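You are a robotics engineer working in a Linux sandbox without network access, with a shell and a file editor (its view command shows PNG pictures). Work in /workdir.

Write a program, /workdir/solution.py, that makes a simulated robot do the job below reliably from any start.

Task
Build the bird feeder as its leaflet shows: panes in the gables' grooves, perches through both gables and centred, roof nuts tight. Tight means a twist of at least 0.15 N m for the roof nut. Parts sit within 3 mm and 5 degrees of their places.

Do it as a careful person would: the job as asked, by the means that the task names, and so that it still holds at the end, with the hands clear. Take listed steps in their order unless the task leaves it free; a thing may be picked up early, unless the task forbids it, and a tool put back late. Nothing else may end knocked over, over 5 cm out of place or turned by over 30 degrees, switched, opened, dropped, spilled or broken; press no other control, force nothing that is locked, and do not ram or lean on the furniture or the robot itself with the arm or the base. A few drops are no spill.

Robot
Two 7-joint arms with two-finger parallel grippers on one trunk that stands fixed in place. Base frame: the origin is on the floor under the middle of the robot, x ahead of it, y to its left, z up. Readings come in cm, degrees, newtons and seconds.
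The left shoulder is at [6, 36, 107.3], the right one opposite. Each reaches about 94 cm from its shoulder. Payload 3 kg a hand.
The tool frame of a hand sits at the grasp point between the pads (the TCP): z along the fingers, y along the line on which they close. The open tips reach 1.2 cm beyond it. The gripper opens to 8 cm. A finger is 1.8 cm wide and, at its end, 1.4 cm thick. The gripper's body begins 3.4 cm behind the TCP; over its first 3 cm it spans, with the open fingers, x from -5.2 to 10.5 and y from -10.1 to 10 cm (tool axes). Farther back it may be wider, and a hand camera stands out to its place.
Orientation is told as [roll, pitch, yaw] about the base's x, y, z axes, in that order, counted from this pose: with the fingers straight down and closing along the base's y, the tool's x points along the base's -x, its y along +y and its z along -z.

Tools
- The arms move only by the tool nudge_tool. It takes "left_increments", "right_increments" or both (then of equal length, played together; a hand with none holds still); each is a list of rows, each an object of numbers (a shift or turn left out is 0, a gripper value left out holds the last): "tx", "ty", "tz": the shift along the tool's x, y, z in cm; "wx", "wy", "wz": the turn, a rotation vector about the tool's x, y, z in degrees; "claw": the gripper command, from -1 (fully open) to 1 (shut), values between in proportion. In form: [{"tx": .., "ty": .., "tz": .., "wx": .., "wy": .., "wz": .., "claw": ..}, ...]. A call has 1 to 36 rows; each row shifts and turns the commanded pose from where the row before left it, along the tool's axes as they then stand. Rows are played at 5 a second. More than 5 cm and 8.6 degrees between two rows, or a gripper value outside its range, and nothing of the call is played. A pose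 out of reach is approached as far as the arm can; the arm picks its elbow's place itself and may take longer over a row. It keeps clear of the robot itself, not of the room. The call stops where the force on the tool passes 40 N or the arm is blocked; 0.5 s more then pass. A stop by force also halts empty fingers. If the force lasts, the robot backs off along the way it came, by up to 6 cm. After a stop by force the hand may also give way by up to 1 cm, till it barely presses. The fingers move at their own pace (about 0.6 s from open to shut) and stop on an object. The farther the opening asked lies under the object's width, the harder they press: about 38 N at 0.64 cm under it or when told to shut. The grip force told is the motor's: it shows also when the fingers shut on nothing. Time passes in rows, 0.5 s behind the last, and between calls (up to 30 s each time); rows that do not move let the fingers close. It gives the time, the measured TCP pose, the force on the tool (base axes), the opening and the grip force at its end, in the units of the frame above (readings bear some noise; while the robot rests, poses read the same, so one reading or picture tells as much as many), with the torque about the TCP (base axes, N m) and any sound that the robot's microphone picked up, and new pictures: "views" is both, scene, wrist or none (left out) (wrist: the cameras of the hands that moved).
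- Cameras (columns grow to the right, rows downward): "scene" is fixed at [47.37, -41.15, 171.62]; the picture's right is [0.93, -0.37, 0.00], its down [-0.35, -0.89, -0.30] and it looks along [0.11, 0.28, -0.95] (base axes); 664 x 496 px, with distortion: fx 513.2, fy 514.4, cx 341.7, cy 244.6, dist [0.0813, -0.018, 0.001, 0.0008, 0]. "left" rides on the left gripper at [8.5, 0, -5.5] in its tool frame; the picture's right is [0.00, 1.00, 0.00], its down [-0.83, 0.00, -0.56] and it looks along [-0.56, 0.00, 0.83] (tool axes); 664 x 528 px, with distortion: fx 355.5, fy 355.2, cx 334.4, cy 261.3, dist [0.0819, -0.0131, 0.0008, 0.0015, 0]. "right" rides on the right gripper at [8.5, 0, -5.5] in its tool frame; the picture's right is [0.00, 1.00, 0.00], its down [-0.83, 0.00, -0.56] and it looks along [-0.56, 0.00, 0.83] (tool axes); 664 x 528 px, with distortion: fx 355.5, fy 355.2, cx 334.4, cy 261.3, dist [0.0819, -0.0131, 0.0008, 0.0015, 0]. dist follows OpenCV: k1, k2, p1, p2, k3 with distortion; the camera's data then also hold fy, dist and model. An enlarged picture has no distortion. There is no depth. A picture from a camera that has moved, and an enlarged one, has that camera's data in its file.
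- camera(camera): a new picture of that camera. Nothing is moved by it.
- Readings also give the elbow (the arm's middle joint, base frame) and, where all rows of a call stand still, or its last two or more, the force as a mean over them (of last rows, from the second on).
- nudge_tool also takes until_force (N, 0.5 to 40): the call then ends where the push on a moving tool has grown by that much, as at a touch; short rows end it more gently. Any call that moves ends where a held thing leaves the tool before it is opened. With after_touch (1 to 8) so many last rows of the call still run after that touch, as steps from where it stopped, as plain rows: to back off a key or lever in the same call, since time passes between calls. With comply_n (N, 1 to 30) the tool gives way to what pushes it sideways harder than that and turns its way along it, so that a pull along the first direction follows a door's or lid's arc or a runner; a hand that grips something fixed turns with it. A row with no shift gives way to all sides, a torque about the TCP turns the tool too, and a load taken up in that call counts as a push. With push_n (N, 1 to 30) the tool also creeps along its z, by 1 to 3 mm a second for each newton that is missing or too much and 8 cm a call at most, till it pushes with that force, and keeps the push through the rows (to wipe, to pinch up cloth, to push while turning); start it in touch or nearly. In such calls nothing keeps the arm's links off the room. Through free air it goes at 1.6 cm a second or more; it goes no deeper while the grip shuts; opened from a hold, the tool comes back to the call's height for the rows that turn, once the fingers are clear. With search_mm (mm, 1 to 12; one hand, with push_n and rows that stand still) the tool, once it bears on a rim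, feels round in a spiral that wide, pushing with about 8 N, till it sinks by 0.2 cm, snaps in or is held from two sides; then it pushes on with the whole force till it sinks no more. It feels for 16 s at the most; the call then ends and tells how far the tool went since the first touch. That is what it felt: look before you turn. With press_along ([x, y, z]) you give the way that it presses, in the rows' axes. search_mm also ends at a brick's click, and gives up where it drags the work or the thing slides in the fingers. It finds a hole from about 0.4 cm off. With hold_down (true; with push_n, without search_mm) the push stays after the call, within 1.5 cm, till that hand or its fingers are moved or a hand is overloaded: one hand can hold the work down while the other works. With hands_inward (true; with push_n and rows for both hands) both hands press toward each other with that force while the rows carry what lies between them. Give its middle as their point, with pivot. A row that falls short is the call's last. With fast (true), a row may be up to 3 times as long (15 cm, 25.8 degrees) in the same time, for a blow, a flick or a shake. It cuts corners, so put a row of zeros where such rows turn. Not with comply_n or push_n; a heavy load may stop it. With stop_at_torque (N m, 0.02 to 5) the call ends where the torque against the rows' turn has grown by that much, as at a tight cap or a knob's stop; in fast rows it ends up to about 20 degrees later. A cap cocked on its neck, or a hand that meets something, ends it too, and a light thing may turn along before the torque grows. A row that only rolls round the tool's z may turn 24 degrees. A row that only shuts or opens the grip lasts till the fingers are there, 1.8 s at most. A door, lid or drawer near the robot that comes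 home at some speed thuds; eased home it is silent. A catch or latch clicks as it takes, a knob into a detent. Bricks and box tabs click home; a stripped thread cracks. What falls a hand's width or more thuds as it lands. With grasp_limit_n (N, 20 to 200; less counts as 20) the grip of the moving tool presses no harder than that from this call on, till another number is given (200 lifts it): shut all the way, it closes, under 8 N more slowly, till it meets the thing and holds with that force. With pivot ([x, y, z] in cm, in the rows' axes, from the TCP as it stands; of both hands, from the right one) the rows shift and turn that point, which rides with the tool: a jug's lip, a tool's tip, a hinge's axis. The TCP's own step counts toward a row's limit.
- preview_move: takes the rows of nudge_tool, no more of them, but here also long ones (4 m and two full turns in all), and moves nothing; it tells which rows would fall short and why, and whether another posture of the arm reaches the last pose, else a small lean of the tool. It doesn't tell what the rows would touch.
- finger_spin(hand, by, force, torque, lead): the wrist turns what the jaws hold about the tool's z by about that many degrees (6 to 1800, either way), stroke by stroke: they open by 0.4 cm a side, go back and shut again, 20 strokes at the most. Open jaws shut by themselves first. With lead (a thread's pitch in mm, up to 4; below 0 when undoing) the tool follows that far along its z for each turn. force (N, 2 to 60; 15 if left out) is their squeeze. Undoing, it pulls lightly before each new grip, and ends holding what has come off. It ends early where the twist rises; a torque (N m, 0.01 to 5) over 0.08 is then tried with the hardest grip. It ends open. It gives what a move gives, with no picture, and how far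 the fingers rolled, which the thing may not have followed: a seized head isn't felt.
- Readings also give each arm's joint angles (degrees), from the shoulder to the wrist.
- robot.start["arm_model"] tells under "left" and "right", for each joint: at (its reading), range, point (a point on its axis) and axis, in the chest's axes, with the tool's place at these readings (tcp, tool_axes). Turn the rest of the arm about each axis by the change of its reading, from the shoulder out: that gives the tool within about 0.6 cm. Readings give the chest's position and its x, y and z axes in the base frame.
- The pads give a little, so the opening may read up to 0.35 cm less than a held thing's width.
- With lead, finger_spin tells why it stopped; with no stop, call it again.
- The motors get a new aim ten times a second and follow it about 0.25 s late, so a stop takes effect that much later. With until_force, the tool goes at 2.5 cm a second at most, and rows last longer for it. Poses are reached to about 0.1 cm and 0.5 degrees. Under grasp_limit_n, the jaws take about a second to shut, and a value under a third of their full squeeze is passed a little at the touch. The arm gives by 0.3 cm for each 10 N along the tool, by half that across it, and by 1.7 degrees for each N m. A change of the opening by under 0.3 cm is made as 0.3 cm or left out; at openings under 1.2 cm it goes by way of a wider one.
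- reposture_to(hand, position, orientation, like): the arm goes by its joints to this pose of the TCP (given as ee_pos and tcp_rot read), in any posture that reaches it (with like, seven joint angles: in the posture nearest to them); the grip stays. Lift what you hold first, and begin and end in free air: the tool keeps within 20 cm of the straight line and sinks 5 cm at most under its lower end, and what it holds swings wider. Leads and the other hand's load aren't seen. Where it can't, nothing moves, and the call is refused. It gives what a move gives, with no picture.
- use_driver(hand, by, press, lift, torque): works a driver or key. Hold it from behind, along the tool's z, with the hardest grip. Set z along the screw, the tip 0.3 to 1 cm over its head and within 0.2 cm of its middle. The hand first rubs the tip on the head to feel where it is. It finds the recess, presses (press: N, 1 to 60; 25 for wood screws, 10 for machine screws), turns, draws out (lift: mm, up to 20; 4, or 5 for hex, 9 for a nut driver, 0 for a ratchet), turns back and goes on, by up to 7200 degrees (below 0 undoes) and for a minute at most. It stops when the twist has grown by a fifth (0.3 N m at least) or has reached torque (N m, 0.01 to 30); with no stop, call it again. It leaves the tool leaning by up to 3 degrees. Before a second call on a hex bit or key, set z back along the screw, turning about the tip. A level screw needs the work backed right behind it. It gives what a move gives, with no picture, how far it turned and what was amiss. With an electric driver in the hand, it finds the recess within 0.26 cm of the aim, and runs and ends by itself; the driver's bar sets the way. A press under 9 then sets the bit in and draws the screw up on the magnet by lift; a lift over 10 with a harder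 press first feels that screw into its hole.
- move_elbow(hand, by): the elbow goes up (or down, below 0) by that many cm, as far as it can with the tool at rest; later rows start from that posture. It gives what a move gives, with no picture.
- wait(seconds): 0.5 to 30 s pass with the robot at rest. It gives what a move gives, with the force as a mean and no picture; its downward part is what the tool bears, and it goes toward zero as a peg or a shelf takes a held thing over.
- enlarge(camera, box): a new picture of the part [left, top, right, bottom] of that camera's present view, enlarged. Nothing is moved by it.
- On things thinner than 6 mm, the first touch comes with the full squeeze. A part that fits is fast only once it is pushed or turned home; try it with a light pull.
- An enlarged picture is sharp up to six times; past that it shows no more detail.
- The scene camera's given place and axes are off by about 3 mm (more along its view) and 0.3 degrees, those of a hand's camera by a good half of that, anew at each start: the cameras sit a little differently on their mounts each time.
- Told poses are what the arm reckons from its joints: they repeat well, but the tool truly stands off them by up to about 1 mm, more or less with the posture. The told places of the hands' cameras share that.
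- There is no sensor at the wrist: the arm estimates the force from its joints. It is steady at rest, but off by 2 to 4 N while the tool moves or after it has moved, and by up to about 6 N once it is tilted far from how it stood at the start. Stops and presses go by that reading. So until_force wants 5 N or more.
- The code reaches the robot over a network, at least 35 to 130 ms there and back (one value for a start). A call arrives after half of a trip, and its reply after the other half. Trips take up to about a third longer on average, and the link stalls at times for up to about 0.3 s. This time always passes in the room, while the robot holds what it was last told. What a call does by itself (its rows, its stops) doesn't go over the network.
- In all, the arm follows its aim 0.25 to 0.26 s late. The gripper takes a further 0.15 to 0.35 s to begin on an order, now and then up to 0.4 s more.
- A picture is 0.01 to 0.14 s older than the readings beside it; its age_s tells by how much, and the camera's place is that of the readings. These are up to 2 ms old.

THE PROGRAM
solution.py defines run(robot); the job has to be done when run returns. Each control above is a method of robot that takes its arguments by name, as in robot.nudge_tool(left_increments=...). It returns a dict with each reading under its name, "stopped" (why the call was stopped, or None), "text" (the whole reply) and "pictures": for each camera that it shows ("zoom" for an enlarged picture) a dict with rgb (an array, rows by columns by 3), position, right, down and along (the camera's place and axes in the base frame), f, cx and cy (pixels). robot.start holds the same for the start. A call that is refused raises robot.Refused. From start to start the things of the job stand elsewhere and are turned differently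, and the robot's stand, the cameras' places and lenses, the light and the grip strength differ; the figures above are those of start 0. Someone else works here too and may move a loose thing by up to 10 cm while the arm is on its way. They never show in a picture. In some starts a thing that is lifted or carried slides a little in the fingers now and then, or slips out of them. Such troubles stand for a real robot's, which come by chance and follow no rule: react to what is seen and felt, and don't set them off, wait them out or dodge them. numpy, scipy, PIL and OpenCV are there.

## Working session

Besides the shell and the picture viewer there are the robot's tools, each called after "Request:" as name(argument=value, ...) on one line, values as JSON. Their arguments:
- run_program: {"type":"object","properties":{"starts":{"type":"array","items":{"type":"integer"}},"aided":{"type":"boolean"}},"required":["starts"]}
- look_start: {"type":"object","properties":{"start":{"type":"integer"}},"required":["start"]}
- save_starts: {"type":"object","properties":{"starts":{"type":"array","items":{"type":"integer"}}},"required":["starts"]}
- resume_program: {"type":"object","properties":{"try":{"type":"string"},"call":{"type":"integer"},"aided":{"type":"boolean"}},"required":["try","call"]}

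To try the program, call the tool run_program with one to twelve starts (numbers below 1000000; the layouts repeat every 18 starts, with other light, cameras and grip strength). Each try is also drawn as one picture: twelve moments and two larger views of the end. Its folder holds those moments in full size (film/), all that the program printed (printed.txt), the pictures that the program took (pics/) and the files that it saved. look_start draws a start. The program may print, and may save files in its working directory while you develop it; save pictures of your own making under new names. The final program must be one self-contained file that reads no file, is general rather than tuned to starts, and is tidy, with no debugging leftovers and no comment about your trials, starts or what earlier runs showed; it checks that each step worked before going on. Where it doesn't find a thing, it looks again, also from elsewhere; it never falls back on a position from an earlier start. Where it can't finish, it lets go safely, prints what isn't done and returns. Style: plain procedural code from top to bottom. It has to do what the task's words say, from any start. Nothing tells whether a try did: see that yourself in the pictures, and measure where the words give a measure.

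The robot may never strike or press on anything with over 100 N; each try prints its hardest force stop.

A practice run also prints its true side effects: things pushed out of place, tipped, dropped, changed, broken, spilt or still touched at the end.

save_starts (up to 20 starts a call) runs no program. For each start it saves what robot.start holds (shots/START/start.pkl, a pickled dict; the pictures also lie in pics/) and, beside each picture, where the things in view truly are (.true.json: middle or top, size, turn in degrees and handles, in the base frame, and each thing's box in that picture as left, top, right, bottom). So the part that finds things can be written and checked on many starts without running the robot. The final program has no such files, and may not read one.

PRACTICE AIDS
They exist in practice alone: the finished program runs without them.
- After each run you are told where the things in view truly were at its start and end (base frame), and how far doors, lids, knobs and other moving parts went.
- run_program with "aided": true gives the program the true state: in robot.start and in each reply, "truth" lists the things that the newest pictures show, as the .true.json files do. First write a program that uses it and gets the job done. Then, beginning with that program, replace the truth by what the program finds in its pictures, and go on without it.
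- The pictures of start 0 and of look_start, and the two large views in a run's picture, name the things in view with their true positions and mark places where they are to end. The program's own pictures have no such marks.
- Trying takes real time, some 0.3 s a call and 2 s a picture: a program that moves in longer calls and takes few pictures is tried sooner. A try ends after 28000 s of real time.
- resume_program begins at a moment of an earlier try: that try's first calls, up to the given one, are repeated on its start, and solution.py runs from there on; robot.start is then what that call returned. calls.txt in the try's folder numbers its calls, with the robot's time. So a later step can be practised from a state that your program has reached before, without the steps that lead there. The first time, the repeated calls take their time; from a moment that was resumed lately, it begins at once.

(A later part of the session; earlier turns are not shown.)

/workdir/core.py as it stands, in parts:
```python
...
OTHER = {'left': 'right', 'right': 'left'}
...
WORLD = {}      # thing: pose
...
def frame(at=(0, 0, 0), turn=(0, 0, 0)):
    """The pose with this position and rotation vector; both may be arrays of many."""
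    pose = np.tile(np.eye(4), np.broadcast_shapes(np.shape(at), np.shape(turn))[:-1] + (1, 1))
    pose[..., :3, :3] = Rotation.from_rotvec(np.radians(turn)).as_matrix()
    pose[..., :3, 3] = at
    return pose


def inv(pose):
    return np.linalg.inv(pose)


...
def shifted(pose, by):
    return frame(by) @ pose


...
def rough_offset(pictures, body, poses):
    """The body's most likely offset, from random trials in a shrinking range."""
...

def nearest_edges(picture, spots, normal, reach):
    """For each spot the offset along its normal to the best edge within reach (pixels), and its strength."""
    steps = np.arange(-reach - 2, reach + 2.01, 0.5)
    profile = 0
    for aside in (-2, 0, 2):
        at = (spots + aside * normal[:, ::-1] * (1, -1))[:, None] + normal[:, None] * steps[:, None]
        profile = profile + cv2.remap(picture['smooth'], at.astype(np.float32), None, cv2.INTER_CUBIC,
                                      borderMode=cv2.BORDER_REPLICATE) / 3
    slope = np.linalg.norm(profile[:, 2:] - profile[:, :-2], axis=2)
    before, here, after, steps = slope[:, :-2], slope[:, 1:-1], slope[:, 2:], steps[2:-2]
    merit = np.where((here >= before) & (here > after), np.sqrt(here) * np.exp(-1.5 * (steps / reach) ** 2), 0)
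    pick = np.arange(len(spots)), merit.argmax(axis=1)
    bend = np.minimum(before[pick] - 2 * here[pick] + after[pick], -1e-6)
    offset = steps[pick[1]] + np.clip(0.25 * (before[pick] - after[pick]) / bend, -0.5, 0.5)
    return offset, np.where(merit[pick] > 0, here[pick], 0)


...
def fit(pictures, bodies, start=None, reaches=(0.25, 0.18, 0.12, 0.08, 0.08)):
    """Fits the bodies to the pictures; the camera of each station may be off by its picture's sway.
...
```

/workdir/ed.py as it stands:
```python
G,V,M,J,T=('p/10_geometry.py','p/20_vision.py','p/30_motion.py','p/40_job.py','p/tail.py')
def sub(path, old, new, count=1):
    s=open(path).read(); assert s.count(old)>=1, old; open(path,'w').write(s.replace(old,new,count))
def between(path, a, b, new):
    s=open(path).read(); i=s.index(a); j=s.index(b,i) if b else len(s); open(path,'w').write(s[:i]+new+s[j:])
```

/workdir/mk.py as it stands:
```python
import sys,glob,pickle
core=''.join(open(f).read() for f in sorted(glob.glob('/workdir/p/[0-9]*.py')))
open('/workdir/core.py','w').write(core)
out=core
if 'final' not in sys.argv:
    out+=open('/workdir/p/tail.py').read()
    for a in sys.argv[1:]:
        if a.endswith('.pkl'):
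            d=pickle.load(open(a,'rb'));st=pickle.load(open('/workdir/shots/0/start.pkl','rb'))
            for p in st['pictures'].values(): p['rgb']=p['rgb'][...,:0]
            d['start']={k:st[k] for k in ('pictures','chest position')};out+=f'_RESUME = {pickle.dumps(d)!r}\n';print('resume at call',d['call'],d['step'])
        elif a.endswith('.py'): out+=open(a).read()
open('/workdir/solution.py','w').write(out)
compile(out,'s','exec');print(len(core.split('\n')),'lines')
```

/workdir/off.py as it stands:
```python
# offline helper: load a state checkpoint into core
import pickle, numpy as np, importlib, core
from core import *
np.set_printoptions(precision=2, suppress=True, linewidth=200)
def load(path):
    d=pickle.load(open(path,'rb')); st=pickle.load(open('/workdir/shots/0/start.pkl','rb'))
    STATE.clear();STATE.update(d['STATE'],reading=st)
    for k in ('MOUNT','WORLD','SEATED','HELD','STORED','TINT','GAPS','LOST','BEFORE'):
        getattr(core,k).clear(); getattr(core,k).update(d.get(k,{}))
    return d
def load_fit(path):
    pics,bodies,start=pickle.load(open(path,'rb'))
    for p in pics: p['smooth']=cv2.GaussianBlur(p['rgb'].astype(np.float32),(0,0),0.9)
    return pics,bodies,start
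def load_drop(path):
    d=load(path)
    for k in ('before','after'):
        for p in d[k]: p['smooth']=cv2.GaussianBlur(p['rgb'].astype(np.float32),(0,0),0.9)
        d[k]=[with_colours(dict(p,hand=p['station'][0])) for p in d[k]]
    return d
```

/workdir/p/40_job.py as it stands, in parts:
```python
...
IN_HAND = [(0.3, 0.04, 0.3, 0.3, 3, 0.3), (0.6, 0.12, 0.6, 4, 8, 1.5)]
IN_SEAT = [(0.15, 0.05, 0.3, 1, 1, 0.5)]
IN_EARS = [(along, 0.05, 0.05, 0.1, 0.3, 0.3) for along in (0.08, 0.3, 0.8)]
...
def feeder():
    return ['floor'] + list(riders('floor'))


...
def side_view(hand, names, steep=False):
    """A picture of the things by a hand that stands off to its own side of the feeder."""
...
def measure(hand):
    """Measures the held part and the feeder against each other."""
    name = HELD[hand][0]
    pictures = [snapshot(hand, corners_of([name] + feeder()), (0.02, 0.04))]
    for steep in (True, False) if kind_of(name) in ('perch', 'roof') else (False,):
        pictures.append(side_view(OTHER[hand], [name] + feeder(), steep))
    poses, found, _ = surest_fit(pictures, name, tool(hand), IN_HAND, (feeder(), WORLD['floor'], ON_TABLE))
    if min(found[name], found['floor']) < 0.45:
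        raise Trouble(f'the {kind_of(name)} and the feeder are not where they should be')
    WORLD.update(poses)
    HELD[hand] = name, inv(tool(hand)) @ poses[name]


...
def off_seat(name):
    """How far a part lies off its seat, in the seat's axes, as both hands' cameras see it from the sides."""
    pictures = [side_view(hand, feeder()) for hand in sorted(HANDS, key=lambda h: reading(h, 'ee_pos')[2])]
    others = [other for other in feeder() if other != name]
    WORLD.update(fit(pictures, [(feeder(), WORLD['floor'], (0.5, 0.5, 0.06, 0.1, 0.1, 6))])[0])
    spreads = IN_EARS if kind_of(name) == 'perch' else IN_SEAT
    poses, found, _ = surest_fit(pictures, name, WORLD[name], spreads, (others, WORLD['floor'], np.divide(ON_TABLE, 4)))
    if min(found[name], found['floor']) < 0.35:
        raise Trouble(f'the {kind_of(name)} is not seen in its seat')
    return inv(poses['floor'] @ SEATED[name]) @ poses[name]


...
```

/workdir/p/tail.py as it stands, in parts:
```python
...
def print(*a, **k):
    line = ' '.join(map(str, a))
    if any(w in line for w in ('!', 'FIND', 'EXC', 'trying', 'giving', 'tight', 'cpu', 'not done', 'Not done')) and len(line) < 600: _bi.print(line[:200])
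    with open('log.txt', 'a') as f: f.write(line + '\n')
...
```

Request:
run_program(starts=[90,91,92,93])

```text
start 90: the program ran to its end; ended at 297 s after 57 calls; force stops 0; side effects: none; picture: runs/039_start90/film.png
truly, at the start (base frame, cm): feeder floor middle [70.9, -15.2, 82.3], turned -81.0 degrees; gable middle [71.0, 6.6, 80.6], turned -10.0 degrees; seed fence middle [52.5, 9.7, 76.2], turned -100.0 degrees; window pane middle [61.1, 8.2, 78.1], turned -100.0 degrees; perch middle [54.4, -39.7, 75.6], turned -90.0 degrees; gable middle [76.9, 5.6, 80.6], turned -10.0 degrees; seed fence middle [56.7, 9.0, 76.2], turned -100.0 degrees; window pane middle [65.6, 7.5, 78.1], turned -100.0 degrees; perch middle [58.6, -39.7, 75.6], turned -90.0 degrees; seed ramp middle [64.4, -38.2, 75.0], turned -80.0 degrees; roof middle [76.4, -40.2, 76.6], turned -91.0 degrees; hanger bar middle [60.9, -18.6, 76.0], turned -85.0 degrees; roof nut middle [51.1, -21.2, 74.9], turned 27.0 degrees; roof nut middle [56.5, -25.8, 74.9], turned 74.0 degrees; board rack middle [64.7, 7.6, 75.5], turned -100.0 degrees; dowel rest middle [56.5, -39.7, 74.8], turned -90.0 degrees
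truly, at the end (base frame, cm): feeder floor middle [70.9, -15.2, 82.3], turned -81.0 degrees; gable middle [71.0, 6.6, 80.6], turned -10.0 degrees; seed fence middle [52.5, 9.7, 76.2], turned -100.0 degrees; window pane middle [61.1, 8.2, 78.1], turned -100.0 degrees; perch middle [54.4, -39.7, 75.6], turned -90.0 degrees; gable middle [76.9, 5.6, 80.6], turned -10.0 degrees; seed fence middle [56.7, 9.0, 76.2], turned -100.0 degrees; window pane middle [65.6, 7.5, 78.1], turned -100.0 degrees; perch middle [58.6, -39.7, 75.6], turned -90.0 degrees; seed ramp middle [64.4, -38.2, 75.0], turned -80.0 degrees; roof middle [76.4, -40.2, 76.6], turned -91.0 degrees; hanger bar middle [58.7, -8.7, 74.8], turned -95.0 degrees; roof nut middle [51.1, -21.2, 74.9], turned 27.0 degrees; roof nut middle [56.5, -25.8, 74.9], turned 74.0 degrees; apricot jam jar middle [58.5, -58.0, 77.3], turned -86.0 degrees; strawberry jam jar middle [58.5, -66.7, 77.3], turned -96.0 degrees
! drops {'floor': 0.51, 'ramp': 0.2, 'perch 1': 0.47, 'bar': 0.4, 'nut 1': 0.39, 'nut 2': 0.36}
[57s c15]   ! None ['heard: thud'] ([65.16, -5.58, 90.43], 3.85, 'bar')
[58s c16] ! DROP bar row 10 of 33 at [65.17, -5.5, 90.43]
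[59s c17]   ! off goal left [73.  18.  78.4] [ 0. -0.  0.] -90.0 by [27.54 61.3 ] joints [26. 42. 11. 82. -9. 57. 11.] pred [ 61. -15. -75.]
the left hand was stopped on its way; trying again
[99s c30] FIND bar [ 60.79 -18.6 ] -> (array([56.6 , -8.45]), -94)
there is no place for the bar; trying again
there is no place for the bar; trying again
there is no place for the bar; trying again
there is no place for the bar; trying again
there is no place for the bar; trying again
there is no place for the bar; trying again
Not done: ramp, fence 1, fence 2, gable 1, gable 2, pane 1, pane 2, perch 1, perch 2, roof, bar, nut 1, nut 2
cpu 215 end [296s c57]

start 91: the program ran to its end; ended at 2187 s after 935 calls; force stops 0; side effects: none; picture: runs/039_start91/film.png
truly, at the start (base frame, cm): feeder floor middle [68.6, -11.9, 82.3], turned 175.0 degrees; gable middle [72.0, 7.4, 80.6], turned -13.0 degrees; seed fence middle [53.7, 11.6, 76.2], turned -103.0 degrees; window pane middle [62.2, 9.7, 78.1], turned -103.0 degrees; perch middle [54.4, -39.1, 75.6], turned -92.0 degrees; gable middle [77.8, 6.1, 80.6], turned -13.0 degrees; seed fence middle [57.8, 10.7, 76.2], turned -103.0 degrees; window pane middle [66.7, 8.6, 78.1], turned -103.0 degrees; perch middle [58.6, -39.3, 75.6], turned -92.0 degrees; seed ramp middle [63.9, -35.1, 75.0], turned -90.0 degrees; roof middle [75.4, -36.7, 76.6], turned -87.0 degrees; hanger bar middle [53.7, -11.2, 76.0], turned -109.0 degrees; roof nut middle [76.7, -21.2, 74.9], turned 7.0 degrees; roof nut middle [49.9, -39.2, 74.9], turned -13.0 degrees; dowel rest middle [56.5, -39.2, 74.8], turned -92.0 degrees; board rack middle [65.8, 8.8, 75.5], turned -103.0 degrees
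truly, at the end (base frame, cm): feeder floor middle [57.9, -11.8, 82.3], turned 156.0 degrees; gable middle [51.7, -9.0, 80.8], turned 156.0 degrees; seed fence middle [56.1, -16.0, 76.4], turned -24.0 degrees; window pane middle [59.0, -9.4, 81.9], turned -24.0 degrees; perch middle [60.5, -5.9, 77.7], turned 156.0 degrees; gable middle [64.1, -14.5, 80.8], turned -24.0 degrees; seed fence middle [59.8, -7.6, 76.4], turned 156.0 degrees; window pane middle [56.9, -14.2, 81.9], turned -24.0 degrees; perch middle [55.3, -17.6, 77.7], turned -24.0 degrees; seed ramp middle [57.9, -11.7, 77.0], turned -25.0 degrees; roof middle [58.0, -11.8, 86.1], turned 156.0 degrees; hanger bar middle [58.0, -11.7, 90.8], turned 156.0 degrees; roof nut middle [53.9, -9.9, 90.5], turned -94.0 degrees; roof nut middle [62.0, -13.6, 90.5], turned -42.0 degrees; apricot jam jar middle [58.5, -58.0, 77.3], turned -86.0 degrees; strawberry jam jar middle [58.5, -66.7, 77.3], turned -96.0 degrees
44, -12.07, 90.65]
[124s c36]   ! off goal right [ 62.4 -12.   90.3] [ 0. -0.  0.] 90.0 by [3.06 1.31] joints [ 15.  27.   8. 106.  -5.  47. -64.] pred [ 53.  23. -67.]
the right hand was stopped on its way; trying again
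[347s c121]   ! None ['heard: thud'] ([62.18, -23.43, 86.99], 3.33, 'nut 1')
[348s c122] ! DROP nut 1 row 10 of 26 at [62.19, -23.46, 86.99]
[349s c123]   ! off goal right [ 52.  -25.   77.9] [ 0. -0.  0.] 0.0 by [13.74 31.  ] joints [  0.  22.  12. 122.  -8.  37.  49.] pred [39. 13. 13.]
the right hand was stopped on its way; trying again
[387s c136] FIND nut 1 [ 76.75 -21.15] -> (array([ 66.33, -22.62]), -153)
the gable is 3 mm and 0 degrees off its place; trying again
the pane is 3 mm and 0 degrees off its place; trying again
[995s c385]   ! None ['heard: thud'] ([47.6, -22.32, 92.43], 1.96, 'perch 1')
[996s c386] ! DROP perch 1 row 10 of 33 at [47.62, -22.32, 92.42]
[997s c387]   ! off goal right [32.11 -3.39 78.58] [-14.   1.   0.] -4.0 by [28.12 61.67] joints [ 22.  -4.  -3. 147.  -7.  38.  89.] pred [38. 52. 70.]
the right hand was stopped on its way; trying again
[1037s c400] FIND perch 1 [ 54.4  -39.15] -> (array([ 49.77, -34.58]), 109)
[1283s c485]   ! None ['heard: thud'] ([75.36, -36.69, 97.3], 2.94, 'roof')
[1284s c486] ! DROP roof row 5 of 28 at [75.38, -36.69, 97.28]
[1285s c487]   ! off goal right [ 58.08 -11.68  93.9 ] [ 0. -0.  0.] -3.0 by [30.6  83.84] joints [  8.  31. -10.  89.   6.  60.  83.] pred [49. 25. 28.]
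the right hand was stopped on its way; trying again
[1326s c499] FIND roof [ 75.41 -36.73] -> (array([ 75.49, -36.76]), 93)
[1508s c563]   ! stopped in row 8 (right hand): the held thing left the tool; t ['heard: thud'] ([51.96, -24.88, 94.07], 0.0, 'nut 1')
[1508s c563]   ! off goal right [ 62.39 -11.75  93.67] [-0. -0. -0.] 51.0 by [16.77 29.28] joints [  1.  -1.  12. 141.   0.  40. -67.] pred [ 53.  23. -28.]
the right hand was stopped on its way; trying again
[1545s c577] FIND nut 1 [ 51.95 -24.92] -> (array([ 51.91, -24.87]), -4)
[1782s c730]   tight T-T-T-.---D7 37.9
[1826s c747] ! DROP nut 2 row 3 of 34 at [49.62, -39.31, 90.83]
[1827s c748]   ! off goal right [ 62.02 -13.    93.67] [ 0. -0.  0.] 44.0 by [ 29.23 119.25] joints [   2.   -2.   -7.  149.   -1.   33. -167.] pred [ 52.  22. -21.]
the right hand was stopped on its way; trying again
[1861s c760] FIND nut 2 [ 49.68 -39.25] -> (array([ 49.65, -39.2 ]), 31)
[2066s c891]   tight .------D6 38.1
[2114s c913]   tight TD4 38.1
cpu 436 end [2187s c935]

start 92: the program ran to its end; ended at 541 s after 158 calls; force stops 1, the hardest at 43 N; side effects: none; picture: runs/039_start92/film.png
truly, at the start (base frame, cm): feeder floor middle [73.6, -9.1, 82.3], turned -98.0 degrees; gable middle [74.3, 10.6, 80.6], turned -14.0 degrees; seed fence middle [56.1, 15.1, 76.2], turned -104.0 degrees; window pane middle [64.6, 13.0, 78.1], turned -104.0 degrees; perch middle [52.8, -33.7, 75.6], turned -78.0 degrees; gable middle [80.1, 9.1, 80.6], turned -14.0 degrees; seed fence middle [60.2, 14.1, 76.2], turned -104.0 degrees; window pane middle [69.0, 11.9, 78.1], turned -104.0 degrees; perch middle [56.9, -32.8, 75.6], turned -78.0 degrees; seed ramp middle [63.4, -29.8, 75.0], turned 94.0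 degrees; roof middle [76.2, -35.4, 76.6], turned -86.0 degrees; hanger bar middle [56.4, -14.4, 76.0], turned -20.0 degrees; roof nut middle [58.2, -4.0, 74.9], turned 22.0 degrees; roof nut middle [50.5, -3.4, 74.9], turned 54.0 degrees; board rack middle [68.1, 12.1, 75.5], turned -104.0 degrees; dowel rest middle [54.8, -33.2, 74.8], turned -78.0 degrees
truly, at the end (base frame, cm): feeder floor middle [57.9, -9.8, 83.2], turned -21.0 degrees; gable middle [74.3, 10.6, 80.6], turned -14.0 degrees; seed fence middle [56.1, 15.1, 76.2], turned -104.0 degrees; window pane middle [64.6, 13.0, 78.1], turned -104.0 degrees; perch middle [52.8, -33.7, 75.6], turned -78.0 degrees; gable middle [80.1, 9.1, 80.6], turned -14.0 degrees; seed fence middle [60.2, 14.1, 76.2], turned -104.0 degrees; window pane middle [69.0, 11.9, 78.1], turned -104.0 degrees; perch middle [56.9, -32.8, 75.6], turned -78.0 degrees; seed ramp middle [63.4, -29.8, 75.0], turned 94.0 degrees; roof middle [76.2, -35.4, 76.6], turned -86.0 degrees; hanger bar middle [65.0, -44.1, 76.0], turned 90.0 degrees; roof nut middle [56.4, -2.6, 75.1], turned 27.0 degrees; roof nut middle [49.9, -3.3, 74.9], turned 41.0 degrees; apricot jam jar middle [58.5, -53.0, 77.3], turned -86.0 degrees; strawberry jam jar middle [58.5, -61.7, 77.3], turned -96.0 degrees
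! drops {'floor': 0.55, 'ramp': 0.44, 'perch 1': 0.27, 'perch 2': 0.46, 'roof': 0.27, 'bar': 0.31, 'nut 1': 0.16, 'nut 2': 0.31}
[64s c17] ! DROP bar row 8 of 48 at [57.59, -18.47, 78.86]
[66s c18]   ! off goal right [ 65.   -44.    77.38] [-0.  0.  0.] -90.0 by [ 26.62 143.7 ] joints [  15.   28.    4.  127.   -3.   24. -106.] pred [52. -8. 82.]
the right hand was stopped on its way; trying again
[112s c32] FIND bar [ 56.43 -14.53] -> (array([ 57.42, -16.88]), -41)
[178s c54] ! DROP floor row 9 of 23 at [66.54, -12.55, 91.66]
[179s c55]   ! off goal right [ 62.4 -12.   90.3] [ 0. -0.  0.] 90.0 by [ 4.41 38.1 ] joints [ -5.  31.  29. 104. -19.  50. -19.] pred [ 53.  23. -67.]
the right hand was stopped on its way; trying again
[183s c56]   ! off goal right [ 62.4 -12.   90.3] [ 0. -0.  0.] 90.0 by [1.17 1.02] joints [-12.  28.  38. 112. -24.  47. -52.] pred [ 53.  23. -67.]
the right hand did not get to its goal; trying again
[185s c57]   ! stopped in row 8 (right hand): the force on the tool passed it  ([62.52, -11.87, 91.18], 0.56, 'floor')
[185s c57]   ! off goal right [ 62.4 -12.   90.3] [ 0. -0.  0.] 90.0 by [0.9  0.73] joints [-12.  28.  38. 112. -23.  47. -52.] pred [ 53.  23. -67.]
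the right hand was stopped on its way; trying again
the floor does not stand where it was put; trying again
[242s c77] FIND floor [ 58. -12.] -> (array([58.57, -8.26]), -21)
[281s c85] FIND nut 1 [58.46 -3.8 ] -> None
[293s c87] FIND nut 1 [58.46 -3.8 ] -> None
[306s c93] FIND nut 1 [58.46 -3.8 ] -> None
not found: nut 1; trying again
[346s c105] FIND floor [58.57 -8.26] -> (array([58.56, -8.24]), 159)
[411s c121] FIND nut 1 [58.46 -3.8 ] -> None
[424s c124] FIND nut 1 [58.46 -3.8 ] -> None
[435s c129] FIND nut 1 [58.46 -3.8 ] -> None
not found: nut 1; trying again
[474s c141] FIND floor [58.56 -8.24] -> (array([58.55, -8.22]), -21)
[511s c149] FIND nut 1 [58.46 -3.8 ] -> None
[523s c151] FIND nut 1 [58.46 -3.8 ] -> None
[534s c156] FIND nut 1 [58.46 -3.8 ] -> None
Not done: ramp, fence 1, fence 2, gable 1, gable 2, pane 1, pane 2, perch 1, perch 2, roof, bar, nut 1, nut 2
cpu 213 end [541s c158]

start 93: the program ran to its end; ended at 823 s after 249 calls; force stops 0; side effects: none; picture: runs/039_start93/film.png
truly, at the start (base frame, cm): feeder floor middle [69.8, -17.2, 82.3], turned -102.0 degrees; gable middle [71.5, 5.9, 80.6], turned 7.0 degrees; seed fence middle [53.0, 3.5, 76.2], turned -83.0 degrees; window pane middle [61.6, 4.6, 78.1], turned -83.0 degrees; perch middle [53.1, -37.1, 75.6], turned -97.0 degrees; gable middle [77.5, 6.6, 80.6], turned 7.0 degrees; seed fence middle [57.1, 4.0, 76.2], turned -83.0 degrees; window pane middle [66.2, 5.2, 78.1], turned -83.0 degrees; perch middle [57.3, -37.6, 75.6], turned -97.0 degrees; seed ramp middle [63.1, -35.4, 75.0], turned -85.0 degrees; roof middle [75.7, -39.5, 76.6], turned -94.0 degrees; hanger bar middle [55.4, -18.5, 76.0], turned -149.0 degrees; roof nut middle [82.1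, -15.8, 74.9], turned 50.0 degrees; roof nut middle [57.1, -10.0, 74.9], turned -70.0 degrees; board rack middle [65.2, 5.1, 75.5], turned -83.0 degrees; dowel rest middle [55.2, -37.3, 74.8], turned -97.0 degrees
truly, at the end (base frame, cm): feeder floor middle [58.0, -14.0, 82.3], turned 0.0 degrees; gable middle [71.5, 5.9, 80.6], turned 7.0 degrees; seed fence middle [53.0, 3.5, 76.2], turned -83.0 degrees; window pane middle [61.6, 4.6, 78.1], turned -83.0 degrees; perch middle [53.1, -37.1, 75.6], turned -97.0 degrees; gable middle [77.5, 6.6, 80.6], turned 7.0 degrees; seed fence middle [57.1, 4.0, 76.2], turned -83.0 degrees; window pane middle [66.2, 5.2, 78.1], turned -83.0 degrees; perch middle [57.3, -37.6, 75.6], turned -97.0 degrees; seed ramp middle [58.1, -13.9, 78.9], turned 180.0 degrees; roof middle [75.7, -39.5, 76.6], turned -94.0 degrees; hanger bar middle [57.0, 15.9, 76.0], turned 179.0 degrees; roof nut middle [82.1, -15.8, 74.9], turned 50.0 degrees; roof nut middle [56.7, -14.8, 76.9], turned 13.0 degrees; apricot jam jar middle [58.5, -58.0, 77.3], turned -86.0 degrees; strawberry jam jar middle [58.5, -66.7, 77.3], turned -96.0 degrees
! drops {'perch 1': 0.15, 'perch 2': 0.41, 'roof': 0.46, 'nut 1': 0.46, 'nut 2': 0.54}
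[79s c23]   ! None ['heard: thud'] ([71.88, -17.01, 93.21], 3.33, 'nut 2')
[80s c24] ! DROP nut 2 row 13 of 31 at [71.88, -17.03, 93.23]
[81s c25]   ! off goal right [ 80.  -21.   77.9] [ 0. -0.  0.] 20.0 by [17.8 12. ] joints [  7.  32.  10.  94.  -7.  54. -12.] pred [67. 11. -9.]
the right hand was stopped on its way; trying again
[118s c38] FIND nut 2 [57.01 -9.94] -> (array([ 69.23, -15.62]), 92)
[214s c64] FIND nut 2 [ 69.23 -15.62] -> (array([ 56.67, -14.79]), -14)
the ramp is 10 mm and 3 degrees off its place; trying again
[426s c132] FIND nut 2 [ 56.68 -14.78] -> None
[438s c134] FIND nut 2 [ 56.68 -14.78] -> None
[450s c139] FIND nut 2 [ 56.68 -14.78] -> None
not found: nut 2; trying again
[512s c159] FIND nut 2 [ 56.68 -14.78] -> None
[524s c161] FIND nut 2 [ 56.68 -14.78] -> None
[537s c166] FIND nut 2 [ 56.68 -14.78] -> None
not found: nut 2; trying again
[572s c178] FIND nut 2 [ 56.68 -14.78] -> None
[584s c180] FIND nut 2 [ 56.68 -14.78] -> None
[596s c185] FIND nut 2 [ 56.68 -14.78] -> None
not found: nut 2; trying again
[658s c205] FIND nut 2 [ 56.68 -14.78] -> None
[671s c208] FIND nut 2 [ 56.68 -14.78] -> None
[684s c213] FIND nut 2 [ 56.68 -14.78] -> None
not found: nut 2; trying again
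the nut is not where it was; trying again
[743s c226] FIND nut 2 [ 56.62 -15.28] -> None
[757s c229] FIND nut 2 [ 56.62 -15.28] -> None
[773s c235] FIND nut 2 [ 56.62 -15.28] -> None
not found: nut 2; trying again
[783s c239] FIND nut 2 [ 56.62 -15.28] -> None
[798s c242] FIND nut 2 [ 56.62 -15.28] -> None
[811s c247] FIND nut 2 [ 56.62 -15.28] -> None
Not done: ramp, fence 1, fence 2, gable 1, gable 2, pane 1, pane 2, perch 1, perch 2, roof, bar, nut 1, nut 2, nut 1, perch 1, perch 2
cpu 419 end [823s c249]
```

```bash
cd /workdir; grep -n -B9 -A16 "gable is 3 mm" runs/039_start91/log.txt | cut -c1-220; grep -n -B5 -A1 "pane is 3 mm" runs/039_start91/log.txt | cut -c1-220; grep "mount\|seat " runs/039_start91/log.txt | cut -c1-150
```

```text
118-[636s c241]   elbow left [-10.  20.  43.  85.  -7.  90.  33.] [25. 16.  1. 85.  5. 89. 25.]
119-[640s c244] take gable 2 left cost 1.8 grip [3.9 0.  9.2] lean/yaw [0. 0. 0.] -103.0 stretch/q7 [ 68.6 -83.4]
120-[653s c247]   fit36 gable 2 q0.94 d[-0.16  0.02 -0.01] [ 0.01 -0.01 -0.24] sway 0.00/0.00
121-[662s c251]   took gable 2 gap 1.15 36.7
122-[671s c255]   fit37 gable 2 q0.91 d[-0.03  0.03  0.04] [-0.03  0.29 -0.09] | floor q0.95 d[-0.04  0.02 -0.03] [ 0.05 -0.04 -0.19] sway 0.02/0.05 0.22/0.21
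123-[681s c259]   slid: left 0.04 F [-2.2, 1.2, 4.1] off [ 0.02 -0.04  0.04] q [ 27.  50.  13.  78. -12.  54. -51.] pred -57
124-[688s c264]   fit38 floor q0.73 d[-0.1   0.03  0.03] [ 0.01 -0.05  0.  ] sway 0.10/0.16 0.12/0.14
125-[688s c264]   fit39 gable 2 q0.68 d[-0.19 -0.04 -0.18] [ 0.19 -0.31  0.24] | floor q0.73 d[-0.07  0.04  0.  ] [ 0.   -0.   -0.05] sway 0.19/0.14 0.14/0.15
126-[688s c264]   seat gable 2 [-0.22 -0.11 -0.18] [ 0.19 -0.31  0.29]
127:the gable is 3 mm and 0 degrees off its place; trying again
128-[702s c268]   elbow right [ 54.   7. -57. 101.   5.  87.  -4.] [  2.   4.  -2. 102.   0.  86.  -0.]
129-[702s c269] take gable 2 right cost 1.7 grip [3.9 0.  9.2] lean/yaw [0. 0. 0.] 86.0 stretch/q7 [ 56.6 -61.7]
130-[716s c272]   fit40 gable 2 q0.84 d[-0.02  0.44  0.02] [-0.    0.    0.05] sway 0.01/0.00
131-[727s c278]   took gable 2 gap 1.15 36.7
132-[735s c282]   fit41 gable 2 q0.88 d[ 0.2  -0.01 -0.08] [0.16 0.42 0.13] | floor q0.81 d[ 0.05 -0.01 -0.02] [0.05 0.03 0.07] sway 0.00/0.03 0.08/0.37
133-[735s c282]   fit42 gable 2 q0.88 d[ 0.22 -0.02 -0.07] [0.21 0.47 0.18] | floor q0.82 d[ 0.05 -0.01 -0.02] [0.05 0.02 0.06] sway 0.00/0.03 0.08/0.36
134-[746s c286]   slid: left -0.05 F [-1.5, -0.5, 3.9] off [-0.02  0.01 -0.02] q [ 13.  37.  14. 103. -12.  42. -53.] pred -61
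135-[753s c291]   fit43 floor q0.72 d[-0.15  0.05  0.03] [ 0.   -0.14 -0.23] sway 0.17/0.25 0.05/0.17
136-[753s c291]   fit44 gable 2 q0.75 d[-0.05 -0.04 -0.06] [ 0.1  -0.06  0.04] | floor q0.70 d[-0.02  0.01  0.  ] [-0.    0.    0.12] sway 0.20/0.13 0.17/0.20
137-[753s c291]   seat gable 2 [-0.07 -0.06 -0.06] [ 0.09 -0.07 -0.08]
138-[753s c291] == pane 1
139-[764s c295] take pane 1 left cost 0.7 grip [0.  0.  6.4] lean/yaw [0. 0. 0.] -103.0 stretch/q7 [ 53.6 -78.2]
140-[777s c298]   fit45 pane 1 q0.93 d[-0.12 -0.09  0.05] [-0.01 -0.12 -0.14] sway 0.02/0.02
141-[789s c305]   took pane 1 gap 0.24 36.4
142-[799s c309]   fit46 pane 1 q0.69 d[-0.08  0.01  0.02] [-0.38  0.19  0.14] | floor q0.85 d[-0.03 -0.03  0.01] [ 0.15 -0.04 -0.07] sway 0.01/0.05 0.17/0.10
143-[799s c309]   fit47 pane 1 q0.68 d[-0.08 -0.   -0.03] [0.6  0.34 0.2 ] | floor q0.85 d[-0.03 -0.03  0.01] [ 0.16 -0.04 -0.07] sway 0.01/0.05 0.18/0.10
143-[799s c309]   fit47 pane 1 q0.68 d[-0.08 -0.   -0.03] [0.6  0.34 0.2 ] | floor q0.85 d[-0.03 -0.03  0.01] [ 0.16 -0.04 -0.07] sway 0.01/0.05 0.18/0.10
144-[814s c313]   slid: left 0.02 F [-1.0, 0.3, 1.1] off [ 0.03 -0.08  0.02] q [42. 40. -1. 94.  1. 45. 36.] pred 37
145-[822s c318]   fit48 floor q0.62 d[-0.09  0.02  0.04] [ 0.03 -0.09 -0.17] sway 0.08/0.24 0.15/0.21
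146-[822s c318]   fit49 pane 1 q0.82 d[ 0.22 -0.02  0.06] [-0.35  0.11  0.18] | floor q0.66 d[-0.05  0.07 -0.  ] [-0.   -0.01 -0.03] sway 0.16/0.12 0.09/0.21
147-[822s c318]   seat pane 1 [ 0.27 -0.09  0.06] [-0.35  0.11  0.21]
148:the pane is 3 mm and 0 degrees off its place; trying again
149-[834s c322] take pane 1 right cost 0.7 grip [0.  0.  6.4] lean/yaw [-0.  0.  0.] -4.0 stretch/q7 [50.3 31.2]
[165s c55] mount left [ 0.08 -0.16 -0.4 ] [ 0.05 -0.33  0.41]
[192s c64] mount right [-0.01 -0.15  0.1 ] [-0.18  0.04  0.05]
[278s c95]   seat ramp [-0.01 -0.    0.02] [-0.12  0.04  0.  ]
[486s c178]   seat fence 1 [ 0.04  0.03 -0.  ] [ 0.12  0.   -0.11]
[558s c211]   seat fence 2 [-0.04  0.01 -0.01] [0.02 0.03 0.14]
[627s c239]   seat gable 1 [-0.04  0.02  0.01] [-0.07  0.19 -0.2 ]
[688s c264]   seat gable 2 [-0.22 -0.11 -0.18] [ 0.19 -0.31  0.29]
[753s c291]   seat gable 2 [-0.07 -0.06 -0.06] [ 0.09 -0.07 -0.08]
[822s c318]   seat pane 1 [ 0.27 -0.09  0.06] [-0.35  0.11  0.21]
[884s c343]   seat pane 1 [-0.    0.05  0.06] [-0.06  0.04 -0.13]
[955s c370]   seat pane 2 [-0.   -0.1   0.04] [-0.44  0.07 -0.02]
[1130s c433]   seat perch 1 [ 0.12  0.05 -0.03] [ 0.01 -0.06  0.07]
[1238s c470]   seat perch 2 [-0.04 -0.01 -0.01] [ 0.   -0.09  0.11]
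[1398s c522]   seat roof [0.06 0.02 0.02] [-0.3   0.02 -0.18]
[1471s c549]   seat bar [ 0.03  0.03 -0.03] [-0.28  0.06 -0.11]
[1789s c734]   seat nut 1 [-0.   -0.   -0.02] [ 0.27 -0.17 -0.02]
[2075s c895]   seat nut 2 [-0.05 -0.02  0.  ] [ 0.3   0.11 -0.1 ]
[2123s c917]   seat nut 1 [-0.   -0.01  0.  ] [ 0.49 -0.25 -0.03]
[2148s c925]   seat perch 1 [0.13 0.   0.  ] [0.   0.1  0.04]
[2176s c933]   seat perch 2 [-0.02  0.03  0.03] [0.01 0.1  0.48]
```

```bash
cd /workdir && python -c "
import cv2,numpy as np
a=[cv2.imread(f'runs/039_start91/fit{n:03d}.jpg') for n in (39,49)]
cv2.imwrite('v.jpg',np.vstack(a))"; grep -n "mount" runs/0[2-3]*/log.txt | cut -c1-120 | awk -F'mount' '{print $2}' | sort | uniq | head -40; sed -n '/== calibrate/,/== ramp/p' runs/039_start91/log.txt | cut -c1-200
```

```text
 left [ 0.05  0.08 -0.15] [-0.12 -0.32  0.69]
 left [ 0.07 -0.14  0.03] [0.01 0.05 0.2 ]
 left [ 0.08 -0.16 -0.4 ] [ 0.05 -0.33  0.41]
 left [ 0.11  0.01 -0.48] [-0.01 -0.15  0.07]
 left [ 0.12  0.12 -0.21] [ 0.05 -0.05 -0.05]
 left [ 0.18 -0.01  0.11] [ 0.1  -0.1  -0.04]
 left [-0.02 -0.01  0.08] [0.01 0.03 0.22]
 left [-0.03 -0.11 -0.16] [-0.13  0.07  0.2 ]
 left [-0.06 -0.09 -0.05] [-0.14 -0.09 -0.03]
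 left [-0.1   0.11  0.  ] [ 0.03  0.11 -0.18]
 left [-0.17  0.13 -0.32] [0.07 0.04 0.04]
 left [-0.18  0.12 -0.12] [ 0.04  0.08 -0.06]
 left [-0.24  0.01  0.43] [-0.02  0.26 -0.22]
 left [0.05 0.03 0.07] [-0.18  0.26  0.07]
 left [0.07 0.16 0.26] [0.04 0.02 0.06]
 left [0.09 0.11 0.  ] [-0.11  0.07  0.33]
 left [0.11 0.09 0.08] [-0.12  0.02 -0.01]
 right [ 0.02 -0.05  0.05] [ 0.11  0.1  -0.02]
 right [ 0.02 -0.11 -0.11] [0.02 0.04 0.08]
 right [ 0.03  0.02 -0.06] [-0.08 -0.03  0.14]
 right [ 0.03 -0.14 -0.13] [-0.19 -0.16  0.17]
 right [ 0.05 -0.04 -0.16] [-0.1   0.02 -0.18]
 right [ 0.15 -0.05 -0.22] [-0.08  0.13  0.41]
 right [ 0.18  0.06 -0.11] [-0.15 -0.03 -0.07]
 right [ 0.19  0.02 -0.19] [-0.02 -0.11  0.03]
 right [ 0.24 -0.1  -0.17] [ 0.01 -0.07  0.15]
 right [-0.01  0.11 -0.01] [-0.04 -0.02  0.02]
 right [-0.01 -0.07  0.21] [ 0.04  0.26 -0.22]
 right [-0.01 -0.15  0.1 ] [-0.18  0.04  0.05]
 right [-0.02  0.01 -0.45] [ 0.03  0.13 -0.11]
 right [-0.05  0.05  0.35] [-0.04  0.08 -0.07]
 right [-0.07  0.02 -0.11] [-0.31 -0.03  0.13]
 right [-0.09  0.08 -0.4 ] [ 0.11  0.04 -0.03]
 right [0.09 0.09 0.07] [ 0.01 -0.04  0.05]
[130s c41] == calibrate_both
[165s c55]   fit7 floor q0.96 d[-0.23 -0.11 -0.  ] [ 0.21 -0.21 -0.56] sway 0.44/0.53
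[165s c55] mount left [ 0.08 -0.16 -0.4 ] [ 0.05 -0.33  0.41]
[192s c64]   fit8 floor q0.97 d[ 0.05 -0.    0.  ] [-0.14  0.14  0.43] sway 0.18/0.20
[192s c64] mount right [-0.01 -0.15  0.1 ] [-0.18  0.04  0.05]
[192s c64] == ramp
```

View /workdir/v.jpg

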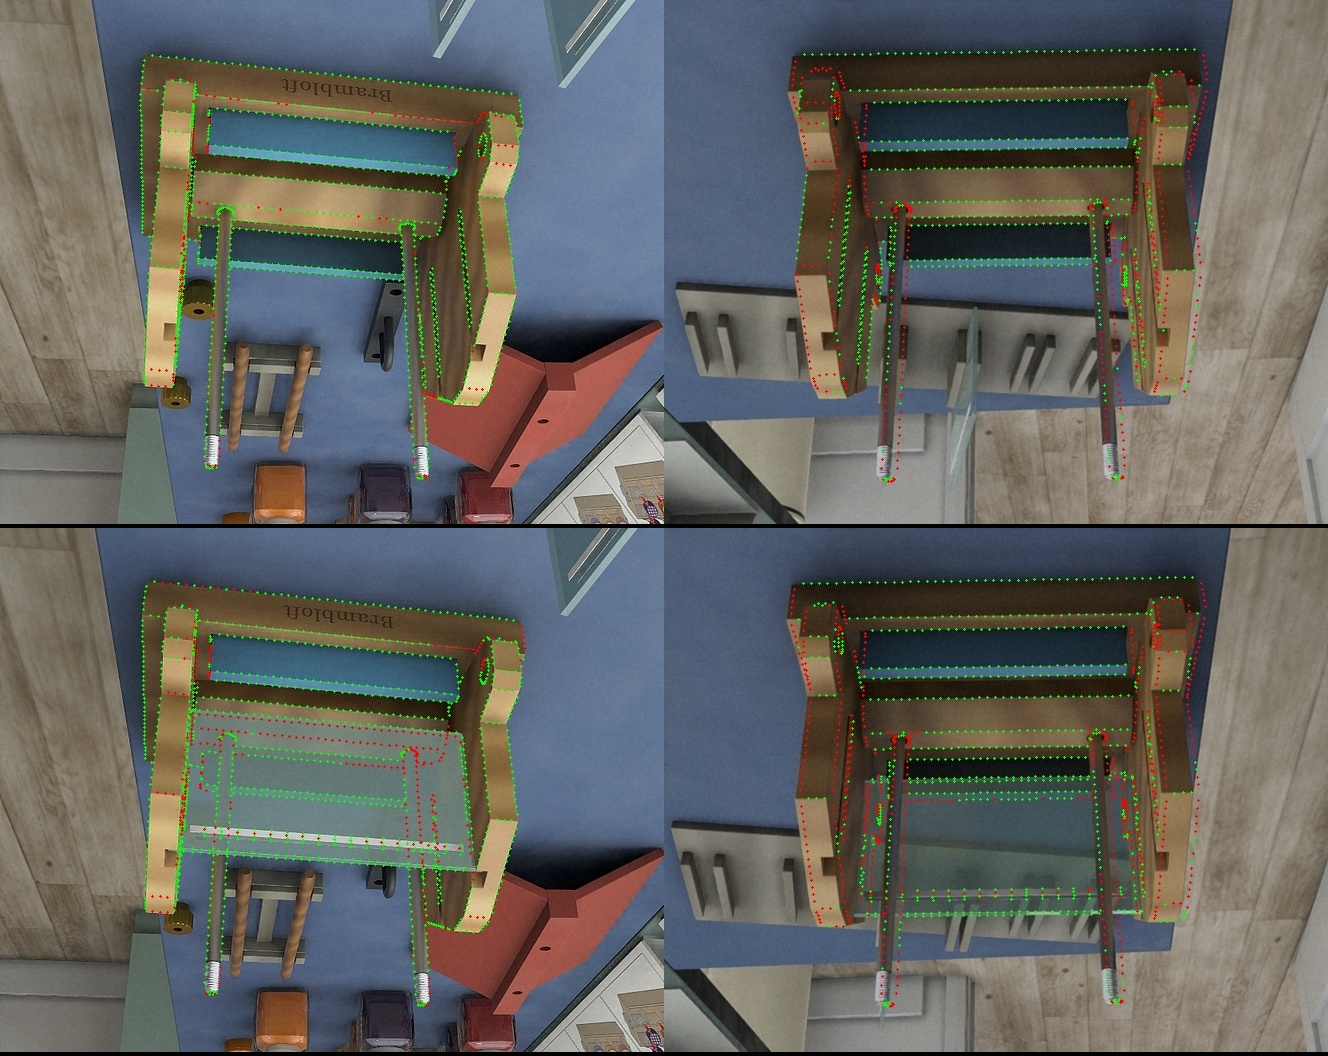

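```bash
cd /workdir && cat > e1.py <<'E'
from ed import *
sub(V,"def nearest_edges(",'''def aligned(picture, names):
    """The picture with its camera shifted so that it shows the things where they are known to be."""
    shift = rough_offset([picture], (names, frame(WORLD[names[0]][:3, 3]), np.repeat((0.25, 0.01), 3)), WORLD)[:3]
    return dict(picture, pose=shifted(picture['pose'], -shift))


def nearest_edges(''')
sub(J,"pictures.append(side_view(OTHER[hand], [name] + feeder(), steep))","pictures.append(aligned(side_view(OTHER[hand], [name] + feeder(), steep), feeder() + [name]))")
sub(J,"    spreads = IN_EARS if","    pictures = [aligned(picture, feeder()) for picture in pictures]\n    spreads = IN_EARS if")
E
python e1.py; python mk.py >/dev/null; cat > t22.py <<'E'
from off import *
import glob,sys,re
run=sys.argv[1]
for f in sorted(glob.glob(run+'/fit*.pkl')):
    pics,bodies,start=load_fit(f)
    if len(bodies)!=2 or len(pics)<2: continue
    name=bodies[0][0][0]
    if name=='floor' or 'floor' not in bodies[1][0]: continue
    sp=tuple(bodies[0][2])
    if sp not in (IN_HAND[0],IN_SEAT[0],IN_EARS[0]): continue
    WORLD.clear();WORLD.update(start)
    out=[]
    for al in (0,1):
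        ps=[aligned(p,bodies[1][0]+[name]) if al and p['sway'][0]>0.05 else p for p in pics]
        poses,found,sw=fit(ps,bodies,start)
        rel=inv(inv(start['floor'])@start[name])@inv(poses['floor'])@poses[name]
        out.append((found[name],found['floor'],rel[:3,3],[round(float(np.linalg.norm(a['pose'][:3,3]-b['pose'][:3,3])),2) for a,b in zip(ps,pics)]))
    a,b=out
    if np.linalg.norm(a[2]-b[2])>0.04 or abs(a[1]-b[1])>0.04: print(f[-10:-4],name,'hand' if sp==IN_HAND[0] else 'seat','%.2f %.2f'%a[:2],a[2],'->','%.2f %.2f'%b[:2],b[2],b[3])
E
python t22.py runs/039_start91 & python t22.py runs/030_start82 > o2.txt; wait; echo; cat o2.txt
```

```text
fit035 gable 1 seat 0.69 0.78 [0.02 0.01 0.01] -> 0.86 0.91 [0.05 0.   0.02] [0.21, 0.15]
fit039 gable 2 seat 0.70 0.72 [-0.22 -0.11 -0.14] -> 0.90 0.89 [ 0.07 -0.01  0.  ] [0.13, 0.26]
fit041 gable 2 hand 0.88 0.78 [-0.27  0.02  0.13] -> 0.91 0.86 [-0.16  0.06  0.21] [0.0, 0.35]
fit044 gable 2 seat 0.76 0.70 [ 0.01 -0.03 -0.03] -> 0.88 0.88 [0.09 0.   0.  ] [0.18, 0.17]
fit049 pane 1 seat 0.82 0.65 [ 0.27 -0.09  0.06] -> 0.84 0.84 [-0.07 -0.09  0.06] [0.16, 0.2]
fit051 pane 1 hand 0.77 0.85 [-0.21 -0.   -0.02] -> 0.77 0.86 [-0.21  0.11  0.02] [0.0, 0.25]
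fit054 pane 1 seat 0.83 0.79 [-0.    0.05  0.06] -> 0.84 0.80 [-0.06  0.05  0.06] [0.05, 0.23]
fit056 pane 2 hand 0.74 0.84 [0.11 0.01 0.03] -> 0.77 0.85 [0.11 0.11 0.  ] [0.0, 0.05]
fit059 pane 2 seat 0.83 0.64 [ 0.   -0.1   0.04] -> 0.84 0.79 [-0.09 -0.1   0.05] [0.16, 0.21]
fit068 perch 1 seat 0.74 0.56 [ 0.12  0.05 -0.03] -> 0.75 0.72 [ 0.12  0.04 -0.02] [0.23, 0.15]
fit072 perch 2 hand 0.87 0.84 [ 0.09 -0.01 -0.08] -> 0.89 0.84 [ 0.08  0.03 -0.1 ] [0.0, 0.06, 0.26]
fit097 nut 1 hand 0.81 0.85 [ 0.11 -0.06  0.11] -> 0.86 0.80 [ 0.1  -0.03  0.12] [0.0, 0.35]
fit128 nut 2 seat 0.67 0.73 [-0.06 -0.02  0.  ] -> 0.83 0.86 [-0.04 -0.03  0.  ] [0.11, 0.25]
fit132 nut 1 seat 0.51 0.76 [-0.03 -0.06  0.03] -> 0.82 0.88 [ 0.01  0.04 -0.02] [0.29, 0.07]
```

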